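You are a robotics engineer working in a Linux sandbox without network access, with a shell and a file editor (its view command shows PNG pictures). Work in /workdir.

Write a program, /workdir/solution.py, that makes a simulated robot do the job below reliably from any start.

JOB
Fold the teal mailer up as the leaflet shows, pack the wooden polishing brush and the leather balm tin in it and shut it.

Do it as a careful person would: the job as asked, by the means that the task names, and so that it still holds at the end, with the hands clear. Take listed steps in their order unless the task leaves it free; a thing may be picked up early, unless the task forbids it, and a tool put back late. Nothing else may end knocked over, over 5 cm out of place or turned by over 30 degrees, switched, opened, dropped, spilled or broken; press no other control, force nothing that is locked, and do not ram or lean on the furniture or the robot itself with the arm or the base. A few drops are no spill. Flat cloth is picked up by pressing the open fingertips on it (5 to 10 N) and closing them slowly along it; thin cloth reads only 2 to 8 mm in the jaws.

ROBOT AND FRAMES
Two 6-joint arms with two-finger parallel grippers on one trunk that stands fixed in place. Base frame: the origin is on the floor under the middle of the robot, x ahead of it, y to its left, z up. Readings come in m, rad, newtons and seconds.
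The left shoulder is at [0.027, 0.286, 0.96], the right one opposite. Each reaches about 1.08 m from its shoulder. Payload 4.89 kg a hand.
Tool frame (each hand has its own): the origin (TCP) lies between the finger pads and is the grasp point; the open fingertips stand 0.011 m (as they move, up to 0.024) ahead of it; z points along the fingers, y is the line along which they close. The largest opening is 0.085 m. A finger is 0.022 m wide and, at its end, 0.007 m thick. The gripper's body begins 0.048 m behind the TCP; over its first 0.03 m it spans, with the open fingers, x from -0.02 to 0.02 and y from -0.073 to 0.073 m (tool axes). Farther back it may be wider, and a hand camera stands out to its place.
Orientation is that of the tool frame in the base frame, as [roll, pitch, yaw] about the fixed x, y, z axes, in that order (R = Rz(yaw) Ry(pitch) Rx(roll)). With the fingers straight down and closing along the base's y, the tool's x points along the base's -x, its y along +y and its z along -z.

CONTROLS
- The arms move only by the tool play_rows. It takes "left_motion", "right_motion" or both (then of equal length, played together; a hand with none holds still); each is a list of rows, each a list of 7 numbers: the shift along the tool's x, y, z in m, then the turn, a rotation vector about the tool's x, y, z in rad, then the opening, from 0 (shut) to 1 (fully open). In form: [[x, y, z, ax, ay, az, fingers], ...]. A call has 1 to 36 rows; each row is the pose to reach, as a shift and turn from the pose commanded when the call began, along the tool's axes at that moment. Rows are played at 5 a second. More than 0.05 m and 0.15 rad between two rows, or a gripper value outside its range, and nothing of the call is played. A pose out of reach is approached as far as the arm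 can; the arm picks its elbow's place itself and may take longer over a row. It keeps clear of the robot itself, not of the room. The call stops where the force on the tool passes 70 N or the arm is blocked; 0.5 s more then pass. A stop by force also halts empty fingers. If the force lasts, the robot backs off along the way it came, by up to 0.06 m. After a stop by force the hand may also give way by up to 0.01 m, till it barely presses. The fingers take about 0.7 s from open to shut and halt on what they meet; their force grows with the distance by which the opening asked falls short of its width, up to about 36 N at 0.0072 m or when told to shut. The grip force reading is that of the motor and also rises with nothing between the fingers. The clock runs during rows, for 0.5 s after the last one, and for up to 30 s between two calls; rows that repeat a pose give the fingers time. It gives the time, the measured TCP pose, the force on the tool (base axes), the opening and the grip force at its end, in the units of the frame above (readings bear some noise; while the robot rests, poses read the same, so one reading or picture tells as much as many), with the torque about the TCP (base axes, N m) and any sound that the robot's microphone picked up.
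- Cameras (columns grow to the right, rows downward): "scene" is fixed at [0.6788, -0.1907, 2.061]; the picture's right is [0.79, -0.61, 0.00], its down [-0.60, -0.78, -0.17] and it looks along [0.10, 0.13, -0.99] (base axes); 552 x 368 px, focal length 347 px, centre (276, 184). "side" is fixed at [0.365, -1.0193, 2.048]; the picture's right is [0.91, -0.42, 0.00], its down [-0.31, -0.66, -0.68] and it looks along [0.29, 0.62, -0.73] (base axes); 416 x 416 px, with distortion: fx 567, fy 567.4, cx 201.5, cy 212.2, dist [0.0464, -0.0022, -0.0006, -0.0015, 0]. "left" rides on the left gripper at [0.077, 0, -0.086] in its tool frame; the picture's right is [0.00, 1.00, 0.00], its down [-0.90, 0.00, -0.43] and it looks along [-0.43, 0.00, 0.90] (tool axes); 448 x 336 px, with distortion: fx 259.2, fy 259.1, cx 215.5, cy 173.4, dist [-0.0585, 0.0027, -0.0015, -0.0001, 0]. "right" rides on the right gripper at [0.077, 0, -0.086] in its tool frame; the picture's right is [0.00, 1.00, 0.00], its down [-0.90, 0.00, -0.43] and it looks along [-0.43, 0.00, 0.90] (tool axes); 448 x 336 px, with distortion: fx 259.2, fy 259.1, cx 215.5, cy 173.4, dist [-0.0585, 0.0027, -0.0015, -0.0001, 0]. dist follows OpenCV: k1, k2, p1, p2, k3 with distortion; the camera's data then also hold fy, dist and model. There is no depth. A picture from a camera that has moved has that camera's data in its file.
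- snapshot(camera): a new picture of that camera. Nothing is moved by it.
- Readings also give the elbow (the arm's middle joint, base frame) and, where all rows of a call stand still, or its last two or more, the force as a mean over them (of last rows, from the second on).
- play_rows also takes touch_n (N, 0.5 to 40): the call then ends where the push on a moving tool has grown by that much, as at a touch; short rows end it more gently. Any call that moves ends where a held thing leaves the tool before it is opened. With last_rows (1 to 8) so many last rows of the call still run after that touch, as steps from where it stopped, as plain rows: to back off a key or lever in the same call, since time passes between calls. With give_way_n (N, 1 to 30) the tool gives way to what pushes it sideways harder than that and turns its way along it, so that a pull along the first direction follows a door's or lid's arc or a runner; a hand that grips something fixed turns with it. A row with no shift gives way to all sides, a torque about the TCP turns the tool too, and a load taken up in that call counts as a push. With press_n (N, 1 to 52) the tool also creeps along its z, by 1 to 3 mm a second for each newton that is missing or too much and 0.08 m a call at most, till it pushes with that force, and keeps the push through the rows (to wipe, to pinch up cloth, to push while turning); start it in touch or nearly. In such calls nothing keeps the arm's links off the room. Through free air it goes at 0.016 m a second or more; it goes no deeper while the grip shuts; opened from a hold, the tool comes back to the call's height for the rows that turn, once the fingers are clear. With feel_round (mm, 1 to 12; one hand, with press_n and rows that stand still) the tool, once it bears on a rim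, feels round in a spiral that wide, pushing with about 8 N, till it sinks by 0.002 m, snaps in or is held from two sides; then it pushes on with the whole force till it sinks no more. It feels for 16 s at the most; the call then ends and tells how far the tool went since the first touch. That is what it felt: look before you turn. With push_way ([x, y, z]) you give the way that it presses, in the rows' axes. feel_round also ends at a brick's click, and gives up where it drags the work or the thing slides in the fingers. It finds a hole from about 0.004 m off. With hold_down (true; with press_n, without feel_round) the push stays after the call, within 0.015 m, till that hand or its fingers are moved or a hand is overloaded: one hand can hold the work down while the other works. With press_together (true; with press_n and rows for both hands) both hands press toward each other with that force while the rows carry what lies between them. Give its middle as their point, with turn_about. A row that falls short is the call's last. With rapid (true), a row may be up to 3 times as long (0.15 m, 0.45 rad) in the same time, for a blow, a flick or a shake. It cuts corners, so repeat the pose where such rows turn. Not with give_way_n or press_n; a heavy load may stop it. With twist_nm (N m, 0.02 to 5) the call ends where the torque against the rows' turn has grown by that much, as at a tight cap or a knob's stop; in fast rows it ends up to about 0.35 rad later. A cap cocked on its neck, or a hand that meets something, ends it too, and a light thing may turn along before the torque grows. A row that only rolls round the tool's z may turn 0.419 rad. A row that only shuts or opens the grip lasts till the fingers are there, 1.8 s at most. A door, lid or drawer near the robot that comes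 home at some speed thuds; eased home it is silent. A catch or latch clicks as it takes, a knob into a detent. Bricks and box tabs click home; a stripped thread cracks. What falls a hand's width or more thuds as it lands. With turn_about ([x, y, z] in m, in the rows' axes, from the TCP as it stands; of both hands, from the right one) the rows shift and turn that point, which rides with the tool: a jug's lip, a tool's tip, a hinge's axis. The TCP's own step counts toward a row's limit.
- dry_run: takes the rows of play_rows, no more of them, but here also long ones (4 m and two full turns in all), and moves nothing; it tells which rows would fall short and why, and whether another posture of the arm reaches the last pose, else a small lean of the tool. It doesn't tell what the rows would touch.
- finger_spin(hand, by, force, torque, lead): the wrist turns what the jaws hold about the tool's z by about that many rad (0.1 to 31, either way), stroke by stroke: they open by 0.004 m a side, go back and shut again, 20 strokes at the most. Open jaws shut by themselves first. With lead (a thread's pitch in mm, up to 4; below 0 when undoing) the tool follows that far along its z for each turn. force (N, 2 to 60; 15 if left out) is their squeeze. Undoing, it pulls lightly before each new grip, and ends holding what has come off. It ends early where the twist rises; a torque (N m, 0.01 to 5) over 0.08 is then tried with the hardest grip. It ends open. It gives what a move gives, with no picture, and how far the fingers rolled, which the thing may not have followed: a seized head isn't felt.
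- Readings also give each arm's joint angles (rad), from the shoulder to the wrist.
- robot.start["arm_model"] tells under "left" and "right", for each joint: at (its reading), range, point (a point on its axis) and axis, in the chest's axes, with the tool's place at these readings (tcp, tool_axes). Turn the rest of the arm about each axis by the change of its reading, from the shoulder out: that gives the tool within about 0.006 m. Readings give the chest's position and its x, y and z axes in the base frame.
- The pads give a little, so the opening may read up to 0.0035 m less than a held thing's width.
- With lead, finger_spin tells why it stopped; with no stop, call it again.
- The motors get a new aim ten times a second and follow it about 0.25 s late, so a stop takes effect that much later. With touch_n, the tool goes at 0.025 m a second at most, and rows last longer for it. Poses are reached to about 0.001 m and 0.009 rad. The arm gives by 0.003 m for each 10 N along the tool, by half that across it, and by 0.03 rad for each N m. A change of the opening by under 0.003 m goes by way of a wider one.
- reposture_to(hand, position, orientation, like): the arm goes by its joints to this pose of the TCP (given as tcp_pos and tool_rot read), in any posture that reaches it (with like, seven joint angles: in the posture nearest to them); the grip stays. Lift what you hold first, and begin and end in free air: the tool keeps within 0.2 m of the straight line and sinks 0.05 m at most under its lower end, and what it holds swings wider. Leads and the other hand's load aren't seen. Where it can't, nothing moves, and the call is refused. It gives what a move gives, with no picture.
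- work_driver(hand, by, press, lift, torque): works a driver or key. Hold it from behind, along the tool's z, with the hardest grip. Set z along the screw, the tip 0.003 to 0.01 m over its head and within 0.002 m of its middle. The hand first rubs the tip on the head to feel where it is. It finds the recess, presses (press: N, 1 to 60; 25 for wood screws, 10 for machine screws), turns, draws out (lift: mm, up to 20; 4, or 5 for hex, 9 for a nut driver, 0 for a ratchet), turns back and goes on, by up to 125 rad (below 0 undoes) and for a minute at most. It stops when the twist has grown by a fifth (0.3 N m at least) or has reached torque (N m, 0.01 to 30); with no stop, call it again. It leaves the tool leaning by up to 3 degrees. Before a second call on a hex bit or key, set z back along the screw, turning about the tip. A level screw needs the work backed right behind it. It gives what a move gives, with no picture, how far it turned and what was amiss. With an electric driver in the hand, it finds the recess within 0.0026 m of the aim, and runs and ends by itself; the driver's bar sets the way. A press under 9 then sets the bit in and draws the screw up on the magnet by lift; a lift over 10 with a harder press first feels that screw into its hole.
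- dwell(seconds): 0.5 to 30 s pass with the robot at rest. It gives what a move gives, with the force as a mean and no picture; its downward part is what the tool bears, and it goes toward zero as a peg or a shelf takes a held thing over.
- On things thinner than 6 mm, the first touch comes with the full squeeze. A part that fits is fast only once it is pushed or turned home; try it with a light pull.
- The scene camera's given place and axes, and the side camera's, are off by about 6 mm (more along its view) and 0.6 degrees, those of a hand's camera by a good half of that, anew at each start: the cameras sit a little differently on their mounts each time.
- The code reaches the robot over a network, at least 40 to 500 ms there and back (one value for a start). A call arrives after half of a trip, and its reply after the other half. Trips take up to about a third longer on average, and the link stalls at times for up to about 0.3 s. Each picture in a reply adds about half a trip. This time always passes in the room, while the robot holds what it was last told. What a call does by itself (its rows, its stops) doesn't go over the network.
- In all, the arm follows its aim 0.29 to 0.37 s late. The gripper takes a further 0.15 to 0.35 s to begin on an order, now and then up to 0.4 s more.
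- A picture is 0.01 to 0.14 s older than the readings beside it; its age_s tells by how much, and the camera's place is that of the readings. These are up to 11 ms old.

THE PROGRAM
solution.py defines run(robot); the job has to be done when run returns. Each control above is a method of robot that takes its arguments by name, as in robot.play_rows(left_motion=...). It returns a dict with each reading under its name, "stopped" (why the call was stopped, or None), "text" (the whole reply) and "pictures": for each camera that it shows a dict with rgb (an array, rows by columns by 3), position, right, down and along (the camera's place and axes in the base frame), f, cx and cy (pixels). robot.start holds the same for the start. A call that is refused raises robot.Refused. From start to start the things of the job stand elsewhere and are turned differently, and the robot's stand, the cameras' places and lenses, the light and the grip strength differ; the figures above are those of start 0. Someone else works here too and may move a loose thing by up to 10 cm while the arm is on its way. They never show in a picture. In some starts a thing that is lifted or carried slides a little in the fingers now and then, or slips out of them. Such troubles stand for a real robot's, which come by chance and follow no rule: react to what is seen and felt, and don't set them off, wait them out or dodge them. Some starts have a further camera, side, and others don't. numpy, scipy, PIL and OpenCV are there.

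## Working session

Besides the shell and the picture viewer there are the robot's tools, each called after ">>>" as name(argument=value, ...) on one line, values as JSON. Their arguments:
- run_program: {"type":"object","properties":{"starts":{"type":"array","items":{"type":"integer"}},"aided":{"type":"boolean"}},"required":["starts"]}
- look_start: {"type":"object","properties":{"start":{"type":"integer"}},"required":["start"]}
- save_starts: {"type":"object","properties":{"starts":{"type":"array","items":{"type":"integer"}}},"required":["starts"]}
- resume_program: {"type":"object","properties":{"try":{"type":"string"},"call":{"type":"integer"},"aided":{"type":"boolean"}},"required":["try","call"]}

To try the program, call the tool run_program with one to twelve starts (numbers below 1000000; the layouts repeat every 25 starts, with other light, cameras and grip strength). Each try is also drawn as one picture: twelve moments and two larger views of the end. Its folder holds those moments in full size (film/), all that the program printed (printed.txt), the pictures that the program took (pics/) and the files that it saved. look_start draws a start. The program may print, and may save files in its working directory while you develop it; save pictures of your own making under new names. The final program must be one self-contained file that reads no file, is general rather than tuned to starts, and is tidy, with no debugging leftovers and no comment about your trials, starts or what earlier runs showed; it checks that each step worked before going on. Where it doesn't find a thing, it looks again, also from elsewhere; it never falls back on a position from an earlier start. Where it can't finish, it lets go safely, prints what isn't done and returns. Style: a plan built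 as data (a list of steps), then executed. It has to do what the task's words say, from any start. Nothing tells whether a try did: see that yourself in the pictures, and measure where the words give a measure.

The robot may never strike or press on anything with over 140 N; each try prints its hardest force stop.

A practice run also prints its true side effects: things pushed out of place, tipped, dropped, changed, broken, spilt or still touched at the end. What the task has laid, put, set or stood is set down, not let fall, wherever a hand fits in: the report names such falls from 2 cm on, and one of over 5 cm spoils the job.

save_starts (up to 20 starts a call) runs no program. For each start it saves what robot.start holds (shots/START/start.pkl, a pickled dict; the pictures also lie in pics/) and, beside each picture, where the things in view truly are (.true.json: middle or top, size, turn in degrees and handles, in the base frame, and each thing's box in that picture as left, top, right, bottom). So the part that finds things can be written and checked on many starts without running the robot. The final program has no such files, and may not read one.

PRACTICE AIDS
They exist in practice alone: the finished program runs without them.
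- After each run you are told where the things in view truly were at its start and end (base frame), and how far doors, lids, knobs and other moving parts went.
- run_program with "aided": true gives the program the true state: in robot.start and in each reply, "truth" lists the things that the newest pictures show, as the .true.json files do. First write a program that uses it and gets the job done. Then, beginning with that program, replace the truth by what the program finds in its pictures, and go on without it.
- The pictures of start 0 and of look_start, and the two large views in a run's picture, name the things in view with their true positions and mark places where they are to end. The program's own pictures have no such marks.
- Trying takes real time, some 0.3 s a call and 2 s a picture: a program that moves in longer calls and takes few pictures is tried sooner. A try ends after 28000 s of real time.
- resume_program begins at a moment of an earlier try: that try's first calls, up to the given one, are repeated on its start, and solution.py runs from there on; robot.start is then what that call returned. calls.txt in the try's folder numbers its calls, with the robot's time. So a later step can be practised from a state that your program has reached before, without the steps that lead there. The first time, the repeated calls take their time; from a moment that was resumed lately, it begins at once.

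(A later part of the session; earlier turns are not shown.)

```bash
cd /workdir; cat src/a_motion.py src/b_sight.py
```

```text
import re
from typing import Callable, NamedTuple

import cv2
import numpy as np
from scipy.spatial.transform import Rotation

HANDS = ("left", "right")
SIDE = {"left": 1, "right": -1}
OTHER = {"left": "right", "right": "left"}
JAWS = 85.0          # widest opening, mm
PAD = 11.0           # half a finger's width, mm
FINGER = 6.5         # a finger's thickness at its end, mm
STIFFNESS = 2.2      # how hard a fingertip pushes for each mm that it is held back, N


class Failed(Exception):
    """A step could not be done."""


def cos(deg):
    return np.cos(np.radians(deg))


def sin(deg):
    return np.sin(np.radians(deg))


def ramp(x, x0, x1):
    """0 before x0, 1 after x1, linear in between."""
    return float(np.clip((x - x0) / (x1 - x0), 0, 1))


def tip_reach(gap):
    """How far the fingertips stand ahead of the TCP at this opening (mm)."""
    return np.sqrt(57.5 ** 2 - (gap / 2 - 5.7) ** 2) - 33.1


def attitude(camera, lean=(0, 0)):
    """Fingers down, the hand camera toward the bearing `camera`, the wrist then leant by `lean` (degrees along u, v)."""
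    down = np.array([[cos(camera), sin(camera), 0], [sin(camera), -cos(camera), 0], [0, 0, -1]])
    return Rotation.from_rotvec(np.radians([-lean[1], lean[0], 0])).as_matrix() @ down


class Frame:
    """A frame on the counter top, in mm: u ahead, v to the left, w up."""

    def __init__(self, x, y, z, yaw):
        self.origin = np.array([x, y, z], float)
        self.yaw = float(yaw)
        self.R = Rotation.from_euler("z", yaw, degrees=True).as_matrix()

    def world(self, points):
        return self.origin + np.asarray(points, float) @ self.R.T / 1000

    def local(self, points):
        return (np.asarray(points, float) - self.origin) @ self.R * 1000

    def toward(self, other, share):
        return Frame(*(self.origin + (other.origin - self.origin) * share), self.yaw + (other.yaw - self.yaw) * share)

    def steps(self, other):
        return int(np.linalg.norm(other.origin - self.origin) / 0.012 + abs(other.yaw - self.yaw) / 4) + 1

    def pose(self, place, camera, lean=(0, 0), gap=0.0, point=(0, 0), side=1, roll=0.0):
        """Hand pose that puts `point` of the fingertips' plane (tool x, y) at `place`; side -1 mirrors it in v."""
        rolled = Rotation.from_euler("x", -side * roll, degrees=True).as_matrix()
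        R = self.R @ rolled @ attitude(side * camera, (lean[0], side * lean[1]))
        offset = np.array([point[0], side * point[1], tip_reach(gap)]) / 1000
        return self.world([place[0], side * place[1], place[2]]) - R @ offset, R, gap


def blend(a, b, share):
    """The pose that lies this share of the way from a to b, with b's opening."""
    turn = Rotation.from_matrix(a[1].T @ b[1]).as_rotvec()
    return a[0] + (b[0] - a[0]) * share, a[1] @ Rotation.from_rotvec(turn * share).as_matrix(), b[2]


def between(a, b, step=45.0):
    """Poses from a (left out) to b, at most `step` mm and one row's turn apart."""
    turn = Rotation.from_matrix(a[1].T @ b[1]).as_rotvec()
    most = 0.41 if np.hypot(turn[0], turn[1]) + np.linalg.norm(b[0] - a[0]) < 1e-6 else 0.145
    n = int(np.ceil(max(np.linalg.norm(b[0] - a[0]) * 1000 / step, np.linalg.norm(turn) / most, 1)))
    return [blend(a, b, k / n) for k in range(1, n + 1)]


def lifted(pose, mm):
    return pose[0] + [0, 0, mm / 1000], pose[1], pose[2]


def shut(pose):
    return pose[0], pose[1], 0.0


class Hands:
    """Keeps the commanded poses and turns lists of poses into rows."""

    def __init__(self, robot):
        self.robot = robot
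        self.reply = robot.start
        self.aim = {h: (*self.measured(h), min(JAWS, self.width(h))) for h in HANDS}
        self.trail = []         # both hands' poses, row by row, since they last stood clear
        self.bearing = {}       # how hard a hand that holds the work down is to press
        self.carrying = False
        self.clicks = 0

    def measured(self, hand):
        return (np.array(self.reply[hand + "_tcp_pos"]),
                Rotation.from_euler("xyz", self.reply[hand + "_tool_rot"]).as_matrix())

    def width(self, hand):
        return self.reply[hand + "_width"] * 1000

    def force(self, hand):
        return np.array(self.reply.get(hand + "_mean force", self.reply[hand + "_contact_force"]))

    def move(self, left=None, right=None, step=45.0, may_stop=False, **options):
        """Takes each hand through its list of poses, both at once. True if a touch ended the move, as allowed."""
        paths = {}
        for hand, poses in zip(HANDS, (left, right)):
            if poses:
                stations = [self.aim[hand]] + list(poses)
                paths[hand] = [p for a, b in zip(stations, stations[1:]) for p in between(a, b, step)]
                self.bearing.pop(hand, None)
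        rows = [{hand: path[min(k, len(path) - 1)] for hand, path in paths.items()}
                for k in range(max(map(len, paths.values())))]
        for first in range(0, len(rows), 36):
            done = first + self.play(rows[first:first + 36], options)
            stopped = self.reply["stopped"]
            if stopped and "left the tool" in stopped and not self.carrying:
                for hand, newtons in list(self.bearing.items()):
                    self.bear(hand, newtons)
                rest = {hand: [row[hand] for row in rows[done:]] for hand in paths}
                return self.move(**rest, step=step, may_stop=may_stop, **options)
            if stopped and "left the tool" not in stopped and (may_stop or "touch_n" in options):
                return True
            if stopped:
                raise Failed(stopped.split(";")[0])
        return False

    def play(self, rows, options):
        """Plays one call. Returns how many of its rows were completed."""
        motions = {}
        for hand in rows[0]:
            p0, R0, _ = self.aim[hand]
            motions[hand + "_motion"] = [
                [*map(float, R0.T @ (p - p0)), *map(float, Rotation.from_matrix(R0.T @ R).as_rotvec()), gap / JAWS]
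                for p, R, gap in (row[hand] for row in rows)]
        self.reply = self.robot.play_rows(**motions, **options)
        self.clicks += self.reply["text"].count("click")
        stopped = self.reply["stopped"]
        if stopped or "out of reach" in self.reply["text"]: dprint('   STOP', (stopped or self.reply["text"])[:250], self.force('left').round(), self.force('right').round())
        number = re.search(r"row (\d+)", stopped or "")
        done = int(number.group(1)) - 1 if number else 0 if stopped else len(rows)
        self.trail += [{**self.aim, **row} for row in rows[:done]]
        for hand in HANDS if stopped else rows[0]:
            goal = rows[min(done, len(rows) - 1)].get(hand, self.aim[hand])
            p, R = self.measured(hand)
            free = np.linalg.norm(self.force(hand)) < 2.5
            astray = np.linalg.norm(p - goal[0]) > 0.004
            if stopped:
                self.aim[hand] = p - (0 if free else self.force(hand) / STIFFNESS / 1000), R, goal[2]
            else:
                self.aim[hand] = blend(goal, (p, R, goal[2]), free * (1.0 if astray else 0.4))
        return done

    def one(self, hand, poses, **options):
        return self.move(**{hand: poses}, **options)

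    def wait(self, seconds):
        self.reply = self.robot.dwell(seconds=seconds)

    def bear(self, hand, newtons):
        """Shifts the aim of a hand that rests on something till it presses straight down with this force."""
        for _ in range(3):
            excess = self.force(hand) - [0, 0, newtons]
            if np.linalg.norm(excess) < 0.15 * newtons + 1:
                break
            p, R, gap = self.aim[hand]
            shift = np.clip(excess / STIFFNESS * [0.7, 0.7, 1], -8, 8) / 1000
            self.one(hand, [(p + shift, R, gap)] * 3)
        self.bearing[hand] = newtons

    def retrace(self):
        """Backs both hands out along the way they came."""
        way, self.carrying = self.trail[::-1], False
        for first in range(0, len(way), 12):
            self.move(**{hand: [poses[hand] for poses in way[first:first + 12]] for hand in HANDS}, may_stop=True)
        self.trail = []


# The mailer's dimensions in its own frame (mm): u toward the lid, v to the left.
HALF_DEPTH, HALF_WIDTH, HEIGHT, CARD = 63.5, 103.3, 63.0, 3.0
EAR_CREASE, WING_CREASE, LID, FLAP = 100.0, 91.5, 123.8, 57.2
BEVEL = 4.0          # how far the counter's rounded nose stands out from the line that shows


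def blank():
    """The sheet's panels, parents first: name -> (parent, point on the crease, its axis, outline, edges that are creases)."""
    def whole(half):
        return half + [(u, -v) for u, v in half[::-1]]
    panels = {
        "base": (None, (0, 0), (0, 1), whole([(-63.5, 103.3), (63.5, 103.3)]), (0, 1, 2, 3)),
        "front wall": ("base", (-63.5, 0), (0, 1), whole([(-127, 100), (-63.5, 100)]), (0, 1, 2)),
        "back wall": ("base", (63.5, 0), (0, -1), whole([(63.5, 100), (126.5, 100)]), (0, 1, 2, 3)),
        "lid": ("back wall", (126.5, 0), (0, -1), whole([(126.5, 91.5), (250.3, 91.5)]), (0, 1, 2, 3)),
        "tuck flap": ("lid", (250.3, 0), (0, -1), whole([(250.3, 87.5), (292, 87.5), (302.5, 82), (307.5, 71)]), (7,))}
    ear = [(67, 100), (67, 156), (70, 159.5), (109, 159.5), (122, 136), (124.5, 100)]
    wing = [(128, 91.5), (135, 111.5), (150, 128), (165, 138), (182, 146), (225, 146), (243, 91.5)]
    for hand, side in SIDE.items():
        for name, parent, outline, creases in (
                ("front ear", "front wall", [(-u, v) for u, v in ear], (5,)),
                ("back ear", "back wall", ear, (5,)),
                ("wing", "lid", wing, (6,)),
                ("outer wall", "base", [(-65, 103.3), (-65, 166.2), (65, 166.2), (65, 103.3)], (1, 3)),
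                ("wall top", hand + " outer wall", [(-61, 166.2), (-61, 172.9), (61, 172.9), (61, 166.2)], (1, 3)),
                ("inner wall", hand + " wall top", [(-61, 172.9), (-58, 233.3), (58, 233.3), (61, 172.9)], (3,))):
            outline = [(u, side * v) for u, v in outline]
            panels[f"{hand} {name}"] = (parent, outline[0], (side, 0), outline, creases)
    return panels


class Mailer:
    """The mailer's shape for a given state: a dict of its place (x, y, z, yaw) and of each crease's angle."""

    def __init__(self):
        self.panels = blank()
        self.names = list(self.panels)
        self.outlines, samples = [], []
        self.borders = np.zeros((len(self.names), 8, 3))
        for k, (_, _, _, outline, creases) in enumerate(self.panels.values()):
            corners = np.array(outline, float)
            self.outlines.append(corners)
            for e, (a, b) in enumerate(zip(corners, np.roll(corners, -1, 0))):
                length = np.linalg.norm(b - a)
                normal = np.array([b[1] - a[1], a[0] - b[0]]) / length
                normal *= np.sign(normal @ (a - corners.mean(0)))
                self.borders[k, e] = *normal, -normal @ a
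                count = int(length / 7)
                samples += [(*(a + (b - a) * (i + 0.5) / count), *normal, k, e not in creases) for i in range(count)]
        samples = np.array(samples)
        self.spots, self.normals = samples[:, :2], samples[:, 2:4]
        self.owner, self.cut = samples[:, 4].astype(int), samples[:, 5] > 0

    def placed(self, state):
        """Each panel's rotation and shift, which take its place in the flat sheet (mm) to the base frame (mm)."""
        turns = Rotation.from_rotvec([np.radians(state.get(name, 0.0)) * np.array([*panel[2], 0])
                                      for name, panel in self.panels.items()]).as_matrix()
        R, t = np.empty((len(turns), 3, 3)), np.empty((len(turns), 3))
        R[0] = Frame(0, 0, 0, state["yaw"]).R
        t[0] = state["x"], state["y"], state["z"] + CARD / 2
        for k, (parent, pivot, *_) in list(enumerate(self.panels.values()))[1:]:
            p = self.names.index(parent)
            R[k] = R[p] @ turns[k]
            t[k] = t[p] + (R[p] - R[k])[:, :2] @ pivot
        return R, t

    def edge_points(self, R, t, eye, chosen=slice(None)):
        """The sampled edge points, on the face that is turned to the eye."""
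        face = np.sign(np.einsum("ki,ki->k", eye - t, R[:, :, 2])) * CARD / 2
        owner = self.owner[chosen]
        return np.einsum("nij,nj->ni", R[owner], np.c_[self.spots[chosen], face[owner]]) + t[owner]

    def hits(self, R, t, eye, points):
        """Where the line of sight through each point meets each panel, 1 being at the point; infinite for a miss."""
        start = np.einsum("kij,ki->kj", R, eye - t)[:, None]
        way = (points - eye) @ R
        share = -start[..., 2] / np.where(abs(way[..., 2]) < 1e-9, 1e-9, way[..., 2])
        flat = start[..., :2] + share[..., None] * way[..., :2]
        outside = flat @ self.borders[..., :2].transpose(0, 2, 1) + self.borders[:, None, :, 2]
        return np.where((outside.max(2) <= 0) & (share > 0), share, np.inf)

    def contour(self, state, view):
        """The samples at which the teal should end in this view: their numbers, pixels and outward directions."""
        R, t = self.placed(state)
        eye = view.eye(state)
        points = self.edge_points(R, t, eye)
        sight = points - eye
        far = np.linalg.norm(sight, axis=1)
        sight /= far[:, None]
        normals = np.einsum("nij,nj->ni", R[self.owner][:, :, :2], self.normals)
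        across = np.cross(np.cross(R[self.owner][:, :, 2], normals), sight)
        across *= (np.sign(np.sum(across * normals, 1)) / (np.linalg.norm(across, axis=1) + 1e-9))[:, None]
        step = across * (2.5 * far / view.focal)[:, None]
        inner, outer = (self.hits(R, t, eye, points + way * step) for way in (-1, 1))
        shown = (inner.argmin(0) == self.owner) & np.isfinite(inner.min(0))
        raw_edge = self.cut & (np.sum(normals * sight, 1) < -0.45) & (outer.min(0) > 1 + 12 / far)
        pixels = view.project(points, state)
        outward = view.project(points + step, state) - pixels
        chosen = np.flatnonzero(shown & (np.isinf(outer.min(0)) | raw_edge) & view.sees(pixels))
        return chosen, pixels[chosen], outward[chosen] / np.linalg.norm(outward[chosen], axis=1)[:, None]

    def silhouette(self, state, view):
        R, t = self.placed(state)
        return view.draw([outline @ R[k, :, :2].T + t[k] for k, outline in enumerate(self.outlines)], state)


class View:
    """A picture with its camera's geometry and its colours, balanced to a neutral grey. Lengths are in mm."""

    def __init__(self, name, picture, gap=None):
        self.name, self.focal = name, picture["f"]
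        self.place = np.array(picture["position"]) * 1000
        self.axes = np.array([picture[k] for k in ("right", "down", "along")])
        self.matrix = np.array([[self.focal, 0, picture["cx"]], [0, picture.get("fy", self.focal), picture["cy"]], [0, 0, 1]])
        self.dist = np.array(picture.get("dist", np.zeros(5)), float)
        rgb = picture["rgb"].astype(np.float32)
        grey = rgb[(np.ptp(rgb, axis=2) < 0.22 * rgb.max(2)) & (rgb.min(2) > 35) & (rgb.max(2) < 245)]
        if len(grey) > 500:
            rgb = rgb / np.median(grey / grey[:, 1:2], axis=0)
        red, green, blue = cv2.split(cv2.GaussianBlur(rgb, (0, 0), 0.6))
        self.bright, self.tint = green, green - red
        self.cool, self.warm = self.tint / (green + red + 10), (green - blue) / (green + blue + 10)
        self.teal = (self.cool > 0.13) & (abs(self.warm) < 0.08)
        self.free = np.ones(green.shape, bool) if gap is None else ~self.fingers(gap)

    def fingers(self, gap):
        """Where the hand's own fingers stand in its camera's picture."""
        tip = tip_reach(gap)
        axes = np.array([[0, 1, 0], [-0.902, 0, -0.432], [-0.432, 0, 0.902]])
        parts = [[(x * a, side * y, z) for x, y, z in part for a in (1, -1)] for side in (1, -1) for part in (
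            [(13, gap / 2 - 2, tip + 2), (13, gap / 2 + 10, tip + 2), (16, gap / 2 - 3, tip - 42), (16, gap / 2 + 16, tip - 36)],
            [(17, gap / 2 + 14, tip - 30), (17, gap / 2 + 35, tip - 44), (21, gap / 2 - 3, tip - 40), (22, 0, -50), (22, 70, -62)])]
        return self.draw([(np.array(part) - [77, 0, -86]) @ axes.T @ self.axes + self.place for part in parts], {})

    def mount(self, state):
        """The small shift (mm) and turn (degrees) by which this camera sits off its given place."""
        return np.array([state.get((self.name, k), 0.0) for k in range(6)])

    def eye(self, state):
        return self.place + self.mount(state)[:3] @ self.axes

    def turned(self, state):
        return Rotation.from_rotvec(self.mount(state)[3:], degrees=True).as_matrix() @ self.axes

    def project(self, points, state):
        seen = (points - self.eye(state)) @ self.turned(state).T
        x, y = np.clip(seen[:, :2] / np.maximum(seen[:, 2:], 1), -1.6, 1.6).T
        k1, k2, p1, p2, k3 = self.dist
        r2 = x * x + y * y
        bend = 1 + r2 * (k1 + r2 * (k2 + r2 * k3))
        bent = np.c_[x * bend + 2 * p1 * x * y + p2 * (r2 + 2 * x * x), y * bend + p1 * (r2 + 2 * y * y) + 2 * p2 * x * y]
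        return bent * self.matrix.diagonal()[:2] + self.matrix[:2, 2]

    def ground(self, pixels, height, state):
        """The points at this height that the pixels show."""
        flat = cv2.undistortPoints(np.array(pixels, float).reshape(-1, 1, 2), self.matrix, self.dist)[:, 0]
        rays, eye = np.c_[flat, np.ones(len(flat))] @ self.turned(state), self.eye(state)
        return eye + rays * ((height - eye[2]) / np.minimum(rays[:, 2:], -0.05))

    def draw(self, parts, state):
        """The mask of these convex parts, each given by its corners."""
        mask = np.zeros(self.bright.shape, np.uint8)
        pixels = np.round(self.project(np.concatenate(parts), state) * 16).astype(np.int32)
        for part in np.split(pixels, np.cumsum([len(p) for p in parts])[:-1]):
            cv2.fillConvexPoly(mask, cv2.convexHull(part), 1, shift=4)
        return mask > 0

    def sees(self, pixels):
        size = self.free.shape[::-1]
        x, y = np.clip(pixels, 0, np.subtract(size, 1)).round().astype(int).T
        return np.all((pixels > 3) & (pixels < np.subtract(size, 4)), axis=1) & self.free[y, x]

    def profile(self, image, pixels, outward, offsets):
        """The image's values along a short line through each pixel."""
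        at = (pixels[:, None] + outward[:, None] * offsets[:, None]).astype(np.float32)
        return cv2.remap(image, at[..., 0], at[..., 1], cv2.INTER_LINEAR, borderMode=cv2.BORDER_REPLICATE)

    def teal_edge(self, pixels, outward, reach):
        """How far outward of each pixel the teal ends, the nearest such place within reach; NaN where there is none."""
        if not len(pixels):
            return np.zeros(0)
        offsets = np.arange(-reach - 2.5, reach + 2.6, 0.5)
        tint, cool = (self.profile(image, pixels, outward, offsets) for image in (self.tint, self.cool))
        n, rows = len(offsets), np.arange(len(pixels))
        fall = tint[:, 2:n - 4] - tint[:, 4:n - 2]
        before, here, after = fall[:, 1:-3], fall[:, 2:-2], fall[:, 3:-1]
        inside, outside = cool[:, :n - 10], np.minimum(cool[:, 7:n - 3], cool[:, 10:])
        good = (here >= before) & (here > after) & (here > 2) & (inside > 0.13) & (outside < 0.55 * inside)
        best = np.where(good, abs(offsets[5:-5]), np.inf).argmin(1)
        before, here, after = before[rows, best], here[rows, best], after[rows, best]
        fine = 0.25 * (after - before) / np.maximum(2 * here - before - after, 1e-6)
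        return np.where(good[rows, best], offsets[5:-5][best] + fine, np.nan)


MAILER = Mailer()


def overlap(state, views):
    """How well the mailer's silhouette covers the teal and nothing else."""
    score = 0.0
    for view in views:
        mask = MAILER.silhouette(state, view) & view.free
        teal = np.count_nonzero(mask & view.teal)
        score += teal - 0.7 * (np.count_nonzero(mask) - teal)
    return score


def evidence(state, views, reach=2.0):
    """For each panel, how many of the edge samples that should show do, and how many should."""
    counts = np.zeros((2, len(MAILER.names)))
    for view in views:
        chosen, pixels, outward = MAILER.contour(state, view)
        found = np.isfinite(view.teal_edge(pixels, outward, reach))
        counts += [np.bincount(MAILER.owner[chosen], weights, len(MAILER.names)) for weights in (found, None)]
    return counts


def climb(state, score, steps, rounds=4):
    """Improves the score by trying each of the steps both ways, with ever smaller ones."""
    best = score(state)
    for size in 0.5 ** np.arange(rounds):
        improved = True
        while improved:
            improved = False
            for trial in [{**state, key: state[key] + way * size * step} for key, step in steps.items() for way in (1, -1)]:
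                value = score(trial)
                if value > best:
                    state, best, improved = trial, value, True
    return state


def refine(state, views, spread, reaches=(9, 6, 4, 3, 2, 2)):
    """Pulls the model's edges onto those in the pictures. `spread` names what is free, and how far it is likely to be off."""
    keys, prior, stiffness = list(spread), state, 1 / np.array(list(spread.values()), float) ** 2

    def offsets(trial, matches):
        R, t = MAILER.placed(trial)
        return np.concatenate([np.sum((view.project(MAILER.edge_points(R, t, view.eye(trial), chosen), trial) - seen) * outward, 1)
                               for view, chosen, seen, outward in matches])
    for reach in reaches:
        matches = []
        for view in views:
            chosen, pixels, outward = MAILER.contour(state, view)
            shift = view.teal_edge(pixels, outward, reach)
            found = np.isfinite(shift)
            matches.append((view, chosen[found], (pixels + outward * shift[:, None])[found], outward[found]))
        error = offsets(state, matches)
        slope = np.array([offsets({**state, key: state.get(key, 0.0) + 0.1}, matches) - error for key in keys]).T / 0.1
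        drift = np.array([state.get(key, 0.0) - prior.get(key, 0.0) for key in keys])
        step = np.zeros(len(keys))
        for _ in range(5):
            weight = 0.5 / (1 + ((error + slope @ step) / (0.3 * reach)) ** 2)
            step = -np.linalg.solve(slope.T @ (slope * weight[:, None]) + np.diag(stiffness), slope.T @ (weight * error) + stiffness * drift)
        state = {**state, **{key: state.get(key, 0.0) + d for key, d in zip(keys, step)}}
    return state


def match(state, views):
    """How well the mailer's edges agree with the pictures."""
    found, due = evidence(state, views).sum(1)
    return found - 0.7 * (due - found)


def search(state, views, yaws, **free):
    """Lays the mailer on the largest patch of teal, whichever of these ways round fits best."""
    count, labels, stats, centres = cv2.connectedComponentsWithStats(views[0].teal.astype(np.uint8))
    if count < 2:
        return state
    x, y, _ = views[0].ground(centres[1 + stats[1:, cv2.CC_STAT_AREA].argmax()], state["z"], state)[0]
    trials = []
    for yaw in yaws:
        trial = {**state, "x": x, "y": y, "yaw": yaw}
        shown = np.argwhere(MAILER.silhouette(trial, views[0]))[:, ::-1]
        if len(shown):
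            dx, dy, _ = views[0].ground(shown.mean(0), state["z"], state)[0] - (x, y, 0)
            trials.append({**trial, "x": x - dx, "y": y - dy})

    def score(trial):
        return overlap(trial, views)
    best = sorted(trials + [state], key=score)[-3:]
    return max((climb(trial, score, {"x": 16, "y": 16, "yaw": 8, **free}) for trial in best), key=score)


def counter_edge(state, views):
    """The counter's front edge: the one straight line at the counter's height that shows in all the views."""
    xs, ys = np.arange(state["x"] - 330, state["x"] - 10), np.arange(-420.0, 421, 10)
    points = np.array([(x, y, state["z"]) for y in ys for x in xs])
    steps = np.zeros((len(ys), len(xs)), np.float32)
    for view in views:
        pixels = view.project(points, state)
        at = pixels.reshape(len(ys), len(xs), 2).astype(np.float32)
        shade = np.log(cv2.remap(view.bright, at, None, cv2.INTER_LINEAR) + 10)
        card = cv2.remap(cv2.dilate(view.teal.astype(np.uint8), np.ones((9, 9))), at, None, cv2.INTER_NEAREST) > 0
        steps += np.minimum(abs(np.gradient(shade, axis=1)), 0.12) * (view.sees(pixels).reshape(card.shape) & ~card)
    steps = cv2.GaussianBlur(steps, (9, 1), 1.5)
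    yaws = np.arange(-12, 12.1, 0.25)
    sums = np.array([sum(np.interp(xs - y * np.tan(np.radians(yaw)), xs, row, 0, 0) for y, row in zip(ys, steps)) for yaw in yaws])
    turn, place = np.unravel_index(sums.argmax(), sums.shape)
    return Frame((xs[place] - BEVEL) / 1000, 0, state["z"] / 1000, yaws[turn])


def agreement(state, views):
    """The share of the mailer's edges that show where they should."""
    found, due = evidence(state, views).sum(1)
    return found / max(due, 50)


def track(state, views, result):
    """Fits the mailer's place and folds. The angles of `result` stand unless other ones fit the pictures clearly better."""
    def fit(trial, loose=4):
        folds = {name: loose if name in result else 4 for name in MAILER.names if trial[name] > 10 or name in result or name == "lid"}
        return refine(trial, views, {"x": 30, "y": 30, "yaw": 15, **folds})

    def score(trial):
        return match(trial, views)

    def part(shares):
        angles = {name: state[name] + (result[name] - state[name]) * share for name, share in zip(result, shares)}
        return {**state, **angles, **{key: best[key] for key in ("x", "y", "yaw")}}
    guesses = [{**state, **result}, state] if result else [state]
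    best = max(map(fit, guesses), key=score)
    if agreement(best, views) < 0.7:
        best = max((fit(search(guess, views, state["yaw"] + np.arange(-60, 61, 15))) for guess in guesses), key=score)
    if not result:
        return fit(best)
    ones = np.ones(len(result))
    wanted = fit(part(ones))
    shares = {tuple(ones * share) for share in (0.75, 0.5, 0.25, 0)} | {tuple(row) for row in 1 - np.eye(len(result))}
    other = max((fit(part(row), 10) for row in shares), key=score)
    other = fit(climb(other, score, dict.fromkeys(result, 16), 3))
    return other if score(other) > score(wanted) + 35 else wanted


def gauge(state, views, name):
    """The angle of one crease that fits the pictures best."""
    state = max(({**state, name: angle} for angle in range(30, 100, 3)), key=lambda trial: match(trial, views))
    return refine(state, views, {name: 10}, (3, 2))[name]


def rounded_block(length, width, low, high, radius):
    return np.array([(a * (length / 2 - du), b * (width / 2 - dv), w) for a in (1, -1) for b in (1, -1) for du, dv, w in (
        (radius, 0, low), (0, radius, low), (radius, 0, high - radius), (0, radius, high - radius), (radius, radius, high))])


def disc(diameter, height):
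    return np.array([(diameter / 2 * cos(a), diameter / 2 * sin(a), height) for a in range(0, 360, 15)])


def wood(view):
    return (view.cool < -0.06) & (view.warm > -0.6 * view.cool) & (view.warm < -2.3 * view.cool) & (view.bright > 70)


def green(view):
    return (view.cool > 0.065) & (view.warm > 0.03 + 0.08 * view.cool) & (view.warm < 0.22)


def patches(mask):
    """The outlines of a mask's patches, without specks and thin lines."""
    mask = cv2.morphologyEx(mask.astype(np.uint8), cv2.MORPH_CLOSE, np.ones((3, 3)))
    cv2.drawContours(mask, cv2.findContours(mask, cv2.RETR_EXTERNAL, cv2.CHAIN_APPROX_NONE)[0], -1, 1, cv2.FILLED)
    mask = cv2.morphologyEx(mask, cv2.MORPH_OPEN, np.ones((4, 4)))
    return mask, cv2.findContours(mask, cv2.RETR_EXTERNAL, cv2.CHAIN_APPROX_NONE)[0]


def locate(item, views, state, floor, allowed):
    """The frame under the item, which stands at the height `floor` at an allowed place; None if it does not show."""
    seen = [patches(item.colour(view) & view.free) for view in views]
    soft = [cv2.GaussianBlur(mask.astype(np.float32), (0, 0), 1.5) for mask, _ in seen]

    def frame(pose):
        return Frame(pose["x"] / 1000, pose["y"] / 1000, floor / 1000, pose["yaw"])

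    def drawn(pose, view):
        return view.draw([frame(pose).world(item.shape) * 1000], state) & view.free

    def score(pose):
        masks = [drawn(pose, view) for view in views]
        return sum(image[mask].sum() / np.sqrt(np.count_nonzero(mask) + 1) for image, mask in zip(soft, masks))
    best, likeness = None, 0.45
    for view, (mask, outlines) in zip(views, seen):
        for outline in outlines:
            spots = view.ground(outline, floor + item.height - 3, state)
            (x, y), sides, yaw = cv2.minAreaRect(spots[:, :2].astype(np.float32))
            long, wide = np.sort(sides)[::-1] / np.ptp(item.shape, axis=0)[:2]
            pose = {"x": x, "y": y, "yaw": yaw + 90 * (sides[0] < sides[1])}
            if allowed(frame(pose).origin) and 0.7 < long < 1.35 and 0.4 < wide < 1.8:
                pose = climb(pose, score, {"x": 4, "y": 4, "yaw": 4})
                patch, model = cv2.drawContours(np.zeros_like(mask), [outline], 0, 1, cv2.FILLED) > 0, drawn(pose, view)
                common = np.count_nonzero(patch & model) / np.count_nonzero(patch | model)
                if common > likeness:
                    best, likeness = frame(pose), common
    return best
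```

```bash
cd /workdir; cat src/c_fold.py src/d_lid.py
```

```text
WALL_REST = 75.0     # where an overfolded wall springs back to, degrees
SETTING = 7.0        # how long a crease is held overfolded so that it takes its set, s


def swing(angle, radius, behind=0.0):
    """A point `radius` from a crease and `behind` a panel that is folded by `angle`: (outward, up)."""
    return radius * cos(angle) + behind * sin(angle), radius * sin(angle) - behind * cos(angle)


def hold(job, hand, approach, place, camera, lean, gap=0.0, high=110, newtons=32):
    """Presses the mailer down with the fingertips, while the other hand goes through `approach`. Returns the way out."""
    def at(above):
        pose = job.box.pose((place[0], place[1], place[2] + above), camera, lean, gap, side=SIDE[hand])
        return lifted(pose, PAD * abs(pose[1][2, 0]) + FINGER * abs(pose[1][2, 1]))
    job.hands.move(**{hand: [at(high), at(10), at(3), at(-3), at(-0.28 * newtons)], OTHER[hand]: approach})
    job.hands.bear(hand, newtons)
    return [at(0), at(high)]


def square_up(job, depth):
    """Cages the sheet between two fingertips in opposite inner corners and slides it to its station."""
    box, hands, goal = job.box, job.hands, job.station(depth)
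    rear = "left" if goal.yaw > box.yaw else "right"

    def at(frame, hand, du, dv, w):
        way = 1 if hand == rear else -1
        return frame.pose((way * (66 + du), 161 + dv, w), 180, (-10 * (way > 0), 0), 0, (way * PAD, -FINGER), SIDE[hand])

    def both(stations, **options):
        hands.move(**{h: [at(f, h, *place) for f, *place in stations] for h in HANDS}, **options)
    both([(box, 9, 9, 70)])
    if not job.glance():
        return
    both([(box, 9, 9, 8)])
    both([(box, 9, 9, -2), (box, 9, 0, -2), (box, 0, 0, -2)], step=5)
    job.log('caged')
    count = box.steps(goal)
    both([(box.toward(goal, min(1, k / count)), 0, 0, -2) for k in range(1, count + 2)])
    job.box = goal
    job.log('slid')
    both([(job.box, 4, 4, 0), (job.box, 5, 5, 15), (job.box, 5, 5, 80)])


def raise_back_wall(job):
    """Tips the sheet over the counter's edge to get a finger under the lid, then swings lid and wall over."""
    box, hands = job.box, job.hands
    grip = dict(camera=180, lean=(-60, 0))

    def tipper(w):
        return box.pose((-108, 0, w), gap=60, point=(PAD, 0), **grip)

    def peg(angle, radius, v, lean=60, turn=0, behind=12):
        out, up = swing(angle, radius, behind)
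        return box.pose((HALF_DEPTH + out, v, up), -90 - turn, (lean * sin(turn), lean * cos(turn)))
    hands.move(left=[peg(0, 135, 175, behind=-70), peg(0, 135, 175, behind=-12)], right=[tipper(60), tipper(12)])
    hands.move(right=[tipper(-8)], step=7)
    job.log('tipped')
    hands.move(left=[peg(0, 135, 130, behind=-12)], step=20)
    job.log('in')
    hands.move(right=[tipper(15)], step=7)
    leave = hold(job, "right", None, (-31, 0, CARD), gap=60, high=15, **grip)
    job.log('held')
    stroke = [peg(*p) for p in ((18, 125, 122, 64, 3), (32, 118, 113, 68, 8), (45, 115, 103, 68, 13), (58, 115, 93, 64, 18),
                                (72, 115, 84, 57, 23), (90, 118, 78, 48, 30), (108, 118, 74, 40, 38), (124, 112, 72, 33, 45))]
    hands.one("left", stroke[:4])
    job.log('58')
    hands.one("left", stroke[4:] + [peg(a, 105, 72, 25, 45, 9) for a in (135, 143)])
    job.log('138')
    hands.wait(SETTING)
    job.log('set')
    hands.one("left", stroke[:3:-1] + [peg(66, 115, 130, 55, 15), peg(66, 115, 210, 50, 5)])
    job.log('rel')
    hands.move(right=leave)


def raise_front_wall(job):
    """Hooks a finger under the overhanging front wall and swings it over."""
    box, hands = job.box, job.hands

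    def at(out, up):
        return box.pose((-HALF_DEPTH - out, 28, up), 180, (-45, 0), 0, (-PAD, 0), side=-1)
    leave = hold(job, "left", [at(100, 60), at(90, -25)], (12, 45, CARD), 180, (0, 20))
    job.log('held')
    hands.one("right", [at(45, -25)] + [at(*swing(a, 46, b)) for a, b in
                                       ((0, 18), (20, 10), (40, 3), (60, 1.5), (80, 1.5), (100, 1.5), (115, 1.5), (128, 1.5), (136, 1.5), (140, 1.5))])
    job.log('136')
    hands.wait(SETTING)
    job.log('set')
    hands.one("right", [at(*swing(a, 46, 1.5)) for a in (120, 95, 70)] + [at(50, 50), at(50, 110)])
    job.log('rel')
    hands.one("left", leave)


def draw_forward(job, hand, depth):
    """Pulls the mailer by the foot of its front wall with two fingertips, which also sets it square."""
    goal = job.station(depth, job.box)

    def at(frame, u, w):
        return frame.pose((u, 0, w), 180, (0, 0), 70, (PAD, 0))
    foot = CARD / 2 - HALF_DEPTH - 1
    job.hands.one(hand, [at(job.box, foot + 16, 110), at(job.box, foot + 16, 20)])
    job.hands.one(hand, [at(job.box, foot + 16, 7), at(job.box, foot, 7), at(goal, foot, 7)], step=8)
    job.box = goal
    job.hands.one(hand, [at(goal, foot + 16, 9), at(goal, foot + 16, 110)])


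def flap_path(job, side, crease, root, way, tilt, height, reach, last, lean):
    """Fingertip poses that swing a side flap of an upright panel round to `last` degrees and back.

    The panel rises from `root` (u, w) at `tilt` degrees; `way` is 1 at the back of the box, -1 at its front."""
    def at(angle, radius, rise=0.0):
        early = ramp(angle, 110, 15)
        out, inward = swing(angle, radius, 1.5 + 11 * abs(cos(angle)) + 6.5 * sin(angle))
        u, w = swing(tilt, height, -inward)
        return job.box.pose((way * (root[0] + u), crease + out, root[1] + w + rise), 180,
                            (way * 12 * early - 20 * (1 - early) * (way > 0), lean + 14 * early), side=side)
    stroke = [at(a, reach) for a in (-18, 15, 45, 75, 100, 125, last - 10, last, last)]
    back = [at(a, reach) for a in (last - 30, last - 60)] + [at(70, reach + 6), at(60, reach + 30, 20)]
    return [at(-12, reach + 45, 70), at(-12, reach + 45)], stroke + back


def fold_ears(job, hand):
    leave = hold(job, OTHER[hand], [job.box.pose((-100, 200, 130), 180, (-15, 30), side=SIDE[hand])], (0, 36, CARD), 90, (0, 15))
    for way, wall in ((-1, "front wall"), (1, "back wall")):
        tilt = max(WALL_REST, job.state[wall] - 4)
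        entry, stroke = flap_path(job, SIDE[hand], EAR_CREASE, (HALF_DEPTH, CARD / 2), way, tilt, 18, 47, 158, 31)
        job.hands.one(hand, entry + stroke[:9])
        job.log('ear')
        job.hands.one(hand, stroke[9:] + [lifted(stroke[-1], 60)])
        job.log('rel')
    job.hands.one(OTHER[hand], leave)


def hold_by_ears(job, hand, approach):
    """Presses two ears down and toward each other, which stands the front and back walls upright."""
    def at(tilt, depth=0.0):
        out, up = swing(tilt, 57, -39)
        return job.box.pose((0, EAR_CREASE + 6, CARD / 2 + up - depth), 90, (0, 0),
                            min(JAWS, 2 * (HALF_DEPTH + out) - FINGER), side=SIDE[hand])
    job.hands.move(**{hand: [at(71, -50), at(71, -8)], OTHER[hand]: approach})
    job.hands.one(hand, [at(71, -2), at(71, 2)] + [at(t, 3) for t in (73, 76, 79, 82, 85, 88, 91, 91, 91)])
    job.log('on ears')
    job.hands.bear(hand, 10)
    return [at(91), at(80, -4), at(71, -8), at(71, -60)]


class SideWall:
    """Finger paths for one side wall, given by how far out from its foot the inner or outer finger stands."""

    def __init__(self, job, hand):
        self.job, self.hand, self.side = job, hand, SIDE[hand]

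    def hook(self, angle, u=-47, gap=0):
        out, up = swing(angle, 100, 1.5)
        return self.job.box.pose((u, HALF_WIDTH + out, up - 12), 180, (-45, 0), gap, (-PAD, -gap / 2 - FINGER), self.side)

    def over(self, u, out, up, lean=-5, gap=52):
        return self.job.box.pose((u, HALF_WIDTH + out, up), 180, (lean, 0), gap, (0, -gap / 2 - FINGER), self.side)

    def astride(self, gap, out, w, u=34, lean=-38, roll=0.0):
        return self.job.box.pose((u, HALF_WIDTH + out, w), 180, (lean, 0), gap, (0, gap / 2), self.side, roll)

    def way_up(self):
        """The approach and the stroke that stand the wall up and lay its inner half over the ears, from how it is now."""
        outer, top = (self.job.state[f"{self.hand} {name}"] for name in ("outer wall", "wall top"))
        flatten = [self.over(-12, -34, 90, -6), self.over(-8, -44, 80), self.over(-8, -49, HEIGHT + 7)]
        if outer < 25:
            return ([lifted(self.hook(0, -85), 70), self.hook(-5, -85)],
                    [self.hook(a) for a in (-5, 8, 20, 32, 44)]
                    + [self.hook(56, -45, 20), self.hook(68, -42, 40), self.hook(80, -39, 52)]
                    + [self.over(-35, 3, 94, -36), self.over(-25, -8, 98, -24), self.over(-18, -20, 97, -14)] + flatten)
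        if top < 36:
            return ([self.over(-8, 60, 170), self.over(-8, 55, 92)],
                    [self.over(-8, 25, 93), self.over(-8, 0, 95), self.over(-8, -20, 95)] + flatten)
        return ([self.astride(70, 70, 130, 0, -8, 38), self.astride(70, 62, 46, 0, -8, 38)],
                [self.astride(gap, out, w, 0, -8, roll) for gap, out, w, roll in (
                    (70, 35, 45, 38), (68, 18, 46, 34), (62, 6, 48, 26), (56, 3, 52, 15), (52, 3, 58, 5))])


def splayed(job, hand):
    """Whether an ear stands so far out that it would block the side wall."""
    dprint('   ears', [round(gauge(job.state, job.sights, f"{hand} {ear}")) for ear in ("front ear", "back ear")])
    return any(gauge(job.state, job.sights, f"{hand} {ear}") < least for ear, least in (("front ear", 74), ("back ear", 76)))


def crease_side(job, hand):
    """Hooks a finger under the overhanging side wall, swings it up and creases its inner half over."""
    wall, hands = SideWall(job, hand), job.hands
    approach, stroke = wall.way_up()
    leave = hold(job, OTHER[hand], approach, (6, 40, CARD), 90, (0, 15))
    job.log('held')
    hands.one(hand, stroke)
    job.log('flat')
    hands.wait(3)
    hands.one(hand, [wall.over(-8, -34, 90), wall.over(-8, -8, 98), wall.over(-8, 25, 95), wall.over(-8, 55, 92)])
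    hands.one(OTHER[hand], leave)


def lock_side(job, hand):
    """Rolls the side wall's inner half down over the ears, pinches it flat and presses its tabs home with the palm."""
    wall, hands, holder = SideWall(job, hand), job.hands, OTHER[hand]
    if job.state[hand + " outer wall"] < 25 and splayed(job, hand):
        fold_ears(job, hand)
        job.look()
    approach, stroke = wall.way_up()
    if job.state[holder + " outer wall"] > 75:
        leave = hold(job, holder, approach, (6, 40, CARD), 90, (0, 15))
    else:
        leave = hold_by_ears(job, holder, approach)
    job.log('held')
    hands.one(hand, stroke)
    job.log('flat')
    hands.clicks = 0
    if hands.one(hand, [wall.astride(52, 9, 56, 4, -14), wall.astride(52, 9, 45, 18, -26), wall.astride(52, 6, 35)], touch_n=15):
        raise Failed("the inner wall caught on the way down")
    job.log('down')
    pinch = ((48, 28), (44, 22), (38, 20), (32, 21), (27, 23), (23, 25), (19, 27), (15, 29))
    hands.one(hand, [wall.astride(gap, 2, w) for gap, w in pinch] + [shut(wall.astride(15, 2, 29))] * 2)
    job.log('pinch')
    for _ in range(5):
        if hands.width(hand) < 13:
            break
        rocking = ((-30, -6), (-43, -6), (-30, 5), (-38, 0))
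        hands.one(hand, [shut(wall.astride(16, 2, 29, lean=lean, roll=roll)) for lean, roll in rocking])
        job.log('rocked')
    p, R, _ = wall.astride(10, 1.5, 10)
    for newtons in (42, 50, 56) if hands.width(hand) < 17 else ():
        hands.one(hand, [(p, R, 15), (p, R, 15), (p, R, 0)], may_stop=True)
        job.log('shut')
        hard = hands.aim[hand][0] - [0, 0, (newtons - hands.force(hand)[2]) / STIFFNESS / 1000]
        hands.one(hand, [(hard, R, gap) for gap in (0, 0, 0, 7, 11, 15, 22)], may_stop=True)
        job.log('pressed')
        if hands.clicks:
            break
    hands.one(hand, [lifted((p, R, 22), 12), lifted((p, R, 36), 25), lifted((p, R, 36), 80)])
    job.log('rel')
    hands.one(holder, leave)


BACK_TILT = 86.0     # how the back wall stands once the side walls have caught its ears, degrees
HINGE = np.array([HALF_DEPTH, CARD / 2]) + swing(BACK_TILT, HEIGHT)   # the lid's crease (u, w)


def push_back(job, hand, depth):
    """Pushes the mailer by the foot of its front wall with two fingertips, which also sets it square."""
    goal = job.station(depth, job.box)

    def at(frame, u, w):
        return frame.pose((-HALF_DEPTH - CARD / 2 - u, 0, w), 180, (-25, 0), 80, (-PAD, 0))
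    job.hands.one(hand, [at(job.box, 25, 130), at(job.box, 25, 22)])
    job.hands.one(hand, [at(job.box, 0, 22), at(goal, 0, 22), at(goal, 0, 22)], step=10)
    job.box = goal
    job.hands.one(hand, [at(goal, 25, 26), at(goal, 30, 130)])


def hold_by_floor(job, hand, approach):
    return hold(job, hand, approach, (-3, 20, CARD), 180, (-15, 8), high=130)


def hold_by_rim(job, hand, approach):
    return hold(job, hand, approach, (-10, HALF_WIDTH + 4, HEIGHT - 2), 90, (0, 25), high=60, newtons=16)


def fold_wing(job, hand):
    """Swings a wing round to the lid and holds it there, pushing low so that the lid stays up."""
    def at(angle, radius=33, height=30):
        early = ramp(angle, 120, 15)
        out, inward = swing(angle, radius, 1.5 + 11 * abs(cos(angle)) * early + 6.5 * sin(angle))
        u, w = HINGE + swing(BACK_TILT, height, -inward)
        return job.box.pose((u, WING_CREASE + out, w), 180, (15 * early - 30 * (1 - early), 38 + 10 * early), 0,
                            (-PAD * (1 - early) * ramp(angle, 90, 150), 0), SIDE[hand])
    leave = hold_by_floor(job, OTHER[hand], [at(60, 120, 90), at(20, 115, 70), at(-15, 85, 40)])
    job.hands.one(hand, [at(-22, 60), at(-25)] + [at(a) for a in (10, 35, 60, 80)])
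    job.log('80')
    job.hands.one(hand, [at(a) for a in (100, 120, 140, 155, 168, 174)])
    job.log('wing')
    job.hands.wait(SETTING - 2)
    job.log('set')
    job.hands.one(hand, [at(a) for a in (150, 125, 100)] + [at(80, 45), at(65, 75, 45), at(60, 110, 80)])
    job.hands.one(OTHER[hand], leave)
    job.log('rel')


def fold_tuck_flap(job, hand):
    """Takes the tuck flap between the jaws and turns it forward about its crease."""
    def at(angle, radius, gap):
        u, w = HINGE + swing(BACK_TILT - 3, LID) + swing(BACK_TILT - 3 + angle, radius)
        return job.box.pose((u, 25, w), 90, (93 - BACK_TILT - angle, 0), gap, side=SIDE[hand])
    leave = hold_by_rim(job, OTHER[hand], [at(45, 130, 60), at(15, FLAP + 40, 60)])
    job.hands.one(hand, [at(10, FLAP + 15, 60), at(6, 18, 60), at(6, 18, 0)])
    job.log('on flap')
    job.hands.one(hand, [at(a, 18, 0) for a in range(12, 93, 8)])
    job.log('flap')
    job.hands.one(hand, [at(a, 18, 0) for a in range(84, 43, -8)] + [at(44, 18, 30), at(44, FLAP + 40, 30)])
    job.hands.one(OTHER[hand], leave)
    job.log('rel')


def shut_lid(job, hand):
    """Brings the lid down pinched between two fingertips, one on it and one on the tuck flap, which so stays turned in."""
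    def spots(lid, flap, on_lid=52, on_flap=37):
        hinge = np.array([HALF_DEPTH, CARD / 2]) + swing(90 - (90 - BACK_TILT) * ramp(lid, 70, 90), HEIGHT)
        return (hinge + swing(180 - lid, LID - on_lid, CARD / 2),
                hinge + swing(180 - lid, LID) + swing(180 - lid + flap, on_flap, CARD / 2))

    def at(spot, finger, gap, lean):
        return job.box.pose((spot[0], -10, spot[1]), 90, (lean, 0), gap, (0, finger * gap / 2), SIDE[hand])

    def on_flap(lid, flap, radius, gap, lean):
        slope = max(0, lid - flap - lean)
        return lifted(at(spots(lid, flap, on_flap=radius)[1], -1, gap, lean), FINGER * sin(slope))

    def pinch(lid, flap, radius=37):
        rear, front = spots(lid, flap, on_flap=radius)
        du, dw = rear - front
        return at(rear, 1, np.hypot(du, dw), -np.degrees(np.arctan2(dw, du)))

    def on_lid(lid, gap, lean):
        return at(spots(lid, 90)[0], 1, gap, lean)
    first = on_flap(95, 45, 36, 80, 0)
    leave = hold_by_rim(job, OTHER[hand], [lifted(first, 70), lifted(first, 20)])
    job.log('above')
    job.hands.one(hand, [first, on_flap(88, 53, 38, 80, 0), on_flap(80, 63, 39, 80, 3), on_flap(73, 75, 40, 78, 7), on_flap(66, 88, 40, 74, 11),
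                         pinch(60, 97, 40)])
    job.log('down')
    job.hands.one(hand, [pinch(54, 106, 40), pinch(48, 115, 39), pinch(43, 123, 38), pinch(38, 127)])
    job.log('pinched')
    job.hands.one(hand, [pinch(33, 128), pinch(28, 127, 35), pinch(23, 123, 31)])
    job.log('in')
    job.hands.one(hand, [pinch(18, 118, 26), pinch(13, 108, 20)])
    job.log('deep')
    job.hands.one(hand, [on_lid(10, 62, 0), on_lid(5, 70, 8), on_lid(0, 70, 12), on_lid(-5, 70, 12)])
    job.log('shut')
    job.hands.wait(3)
    job.hands.move(**{hand: [on_lid(0, 70, 12), lifted(on_lid(0, 70, 12), 80)], OTHER[hand]: leave})
    job.log('rel')
```

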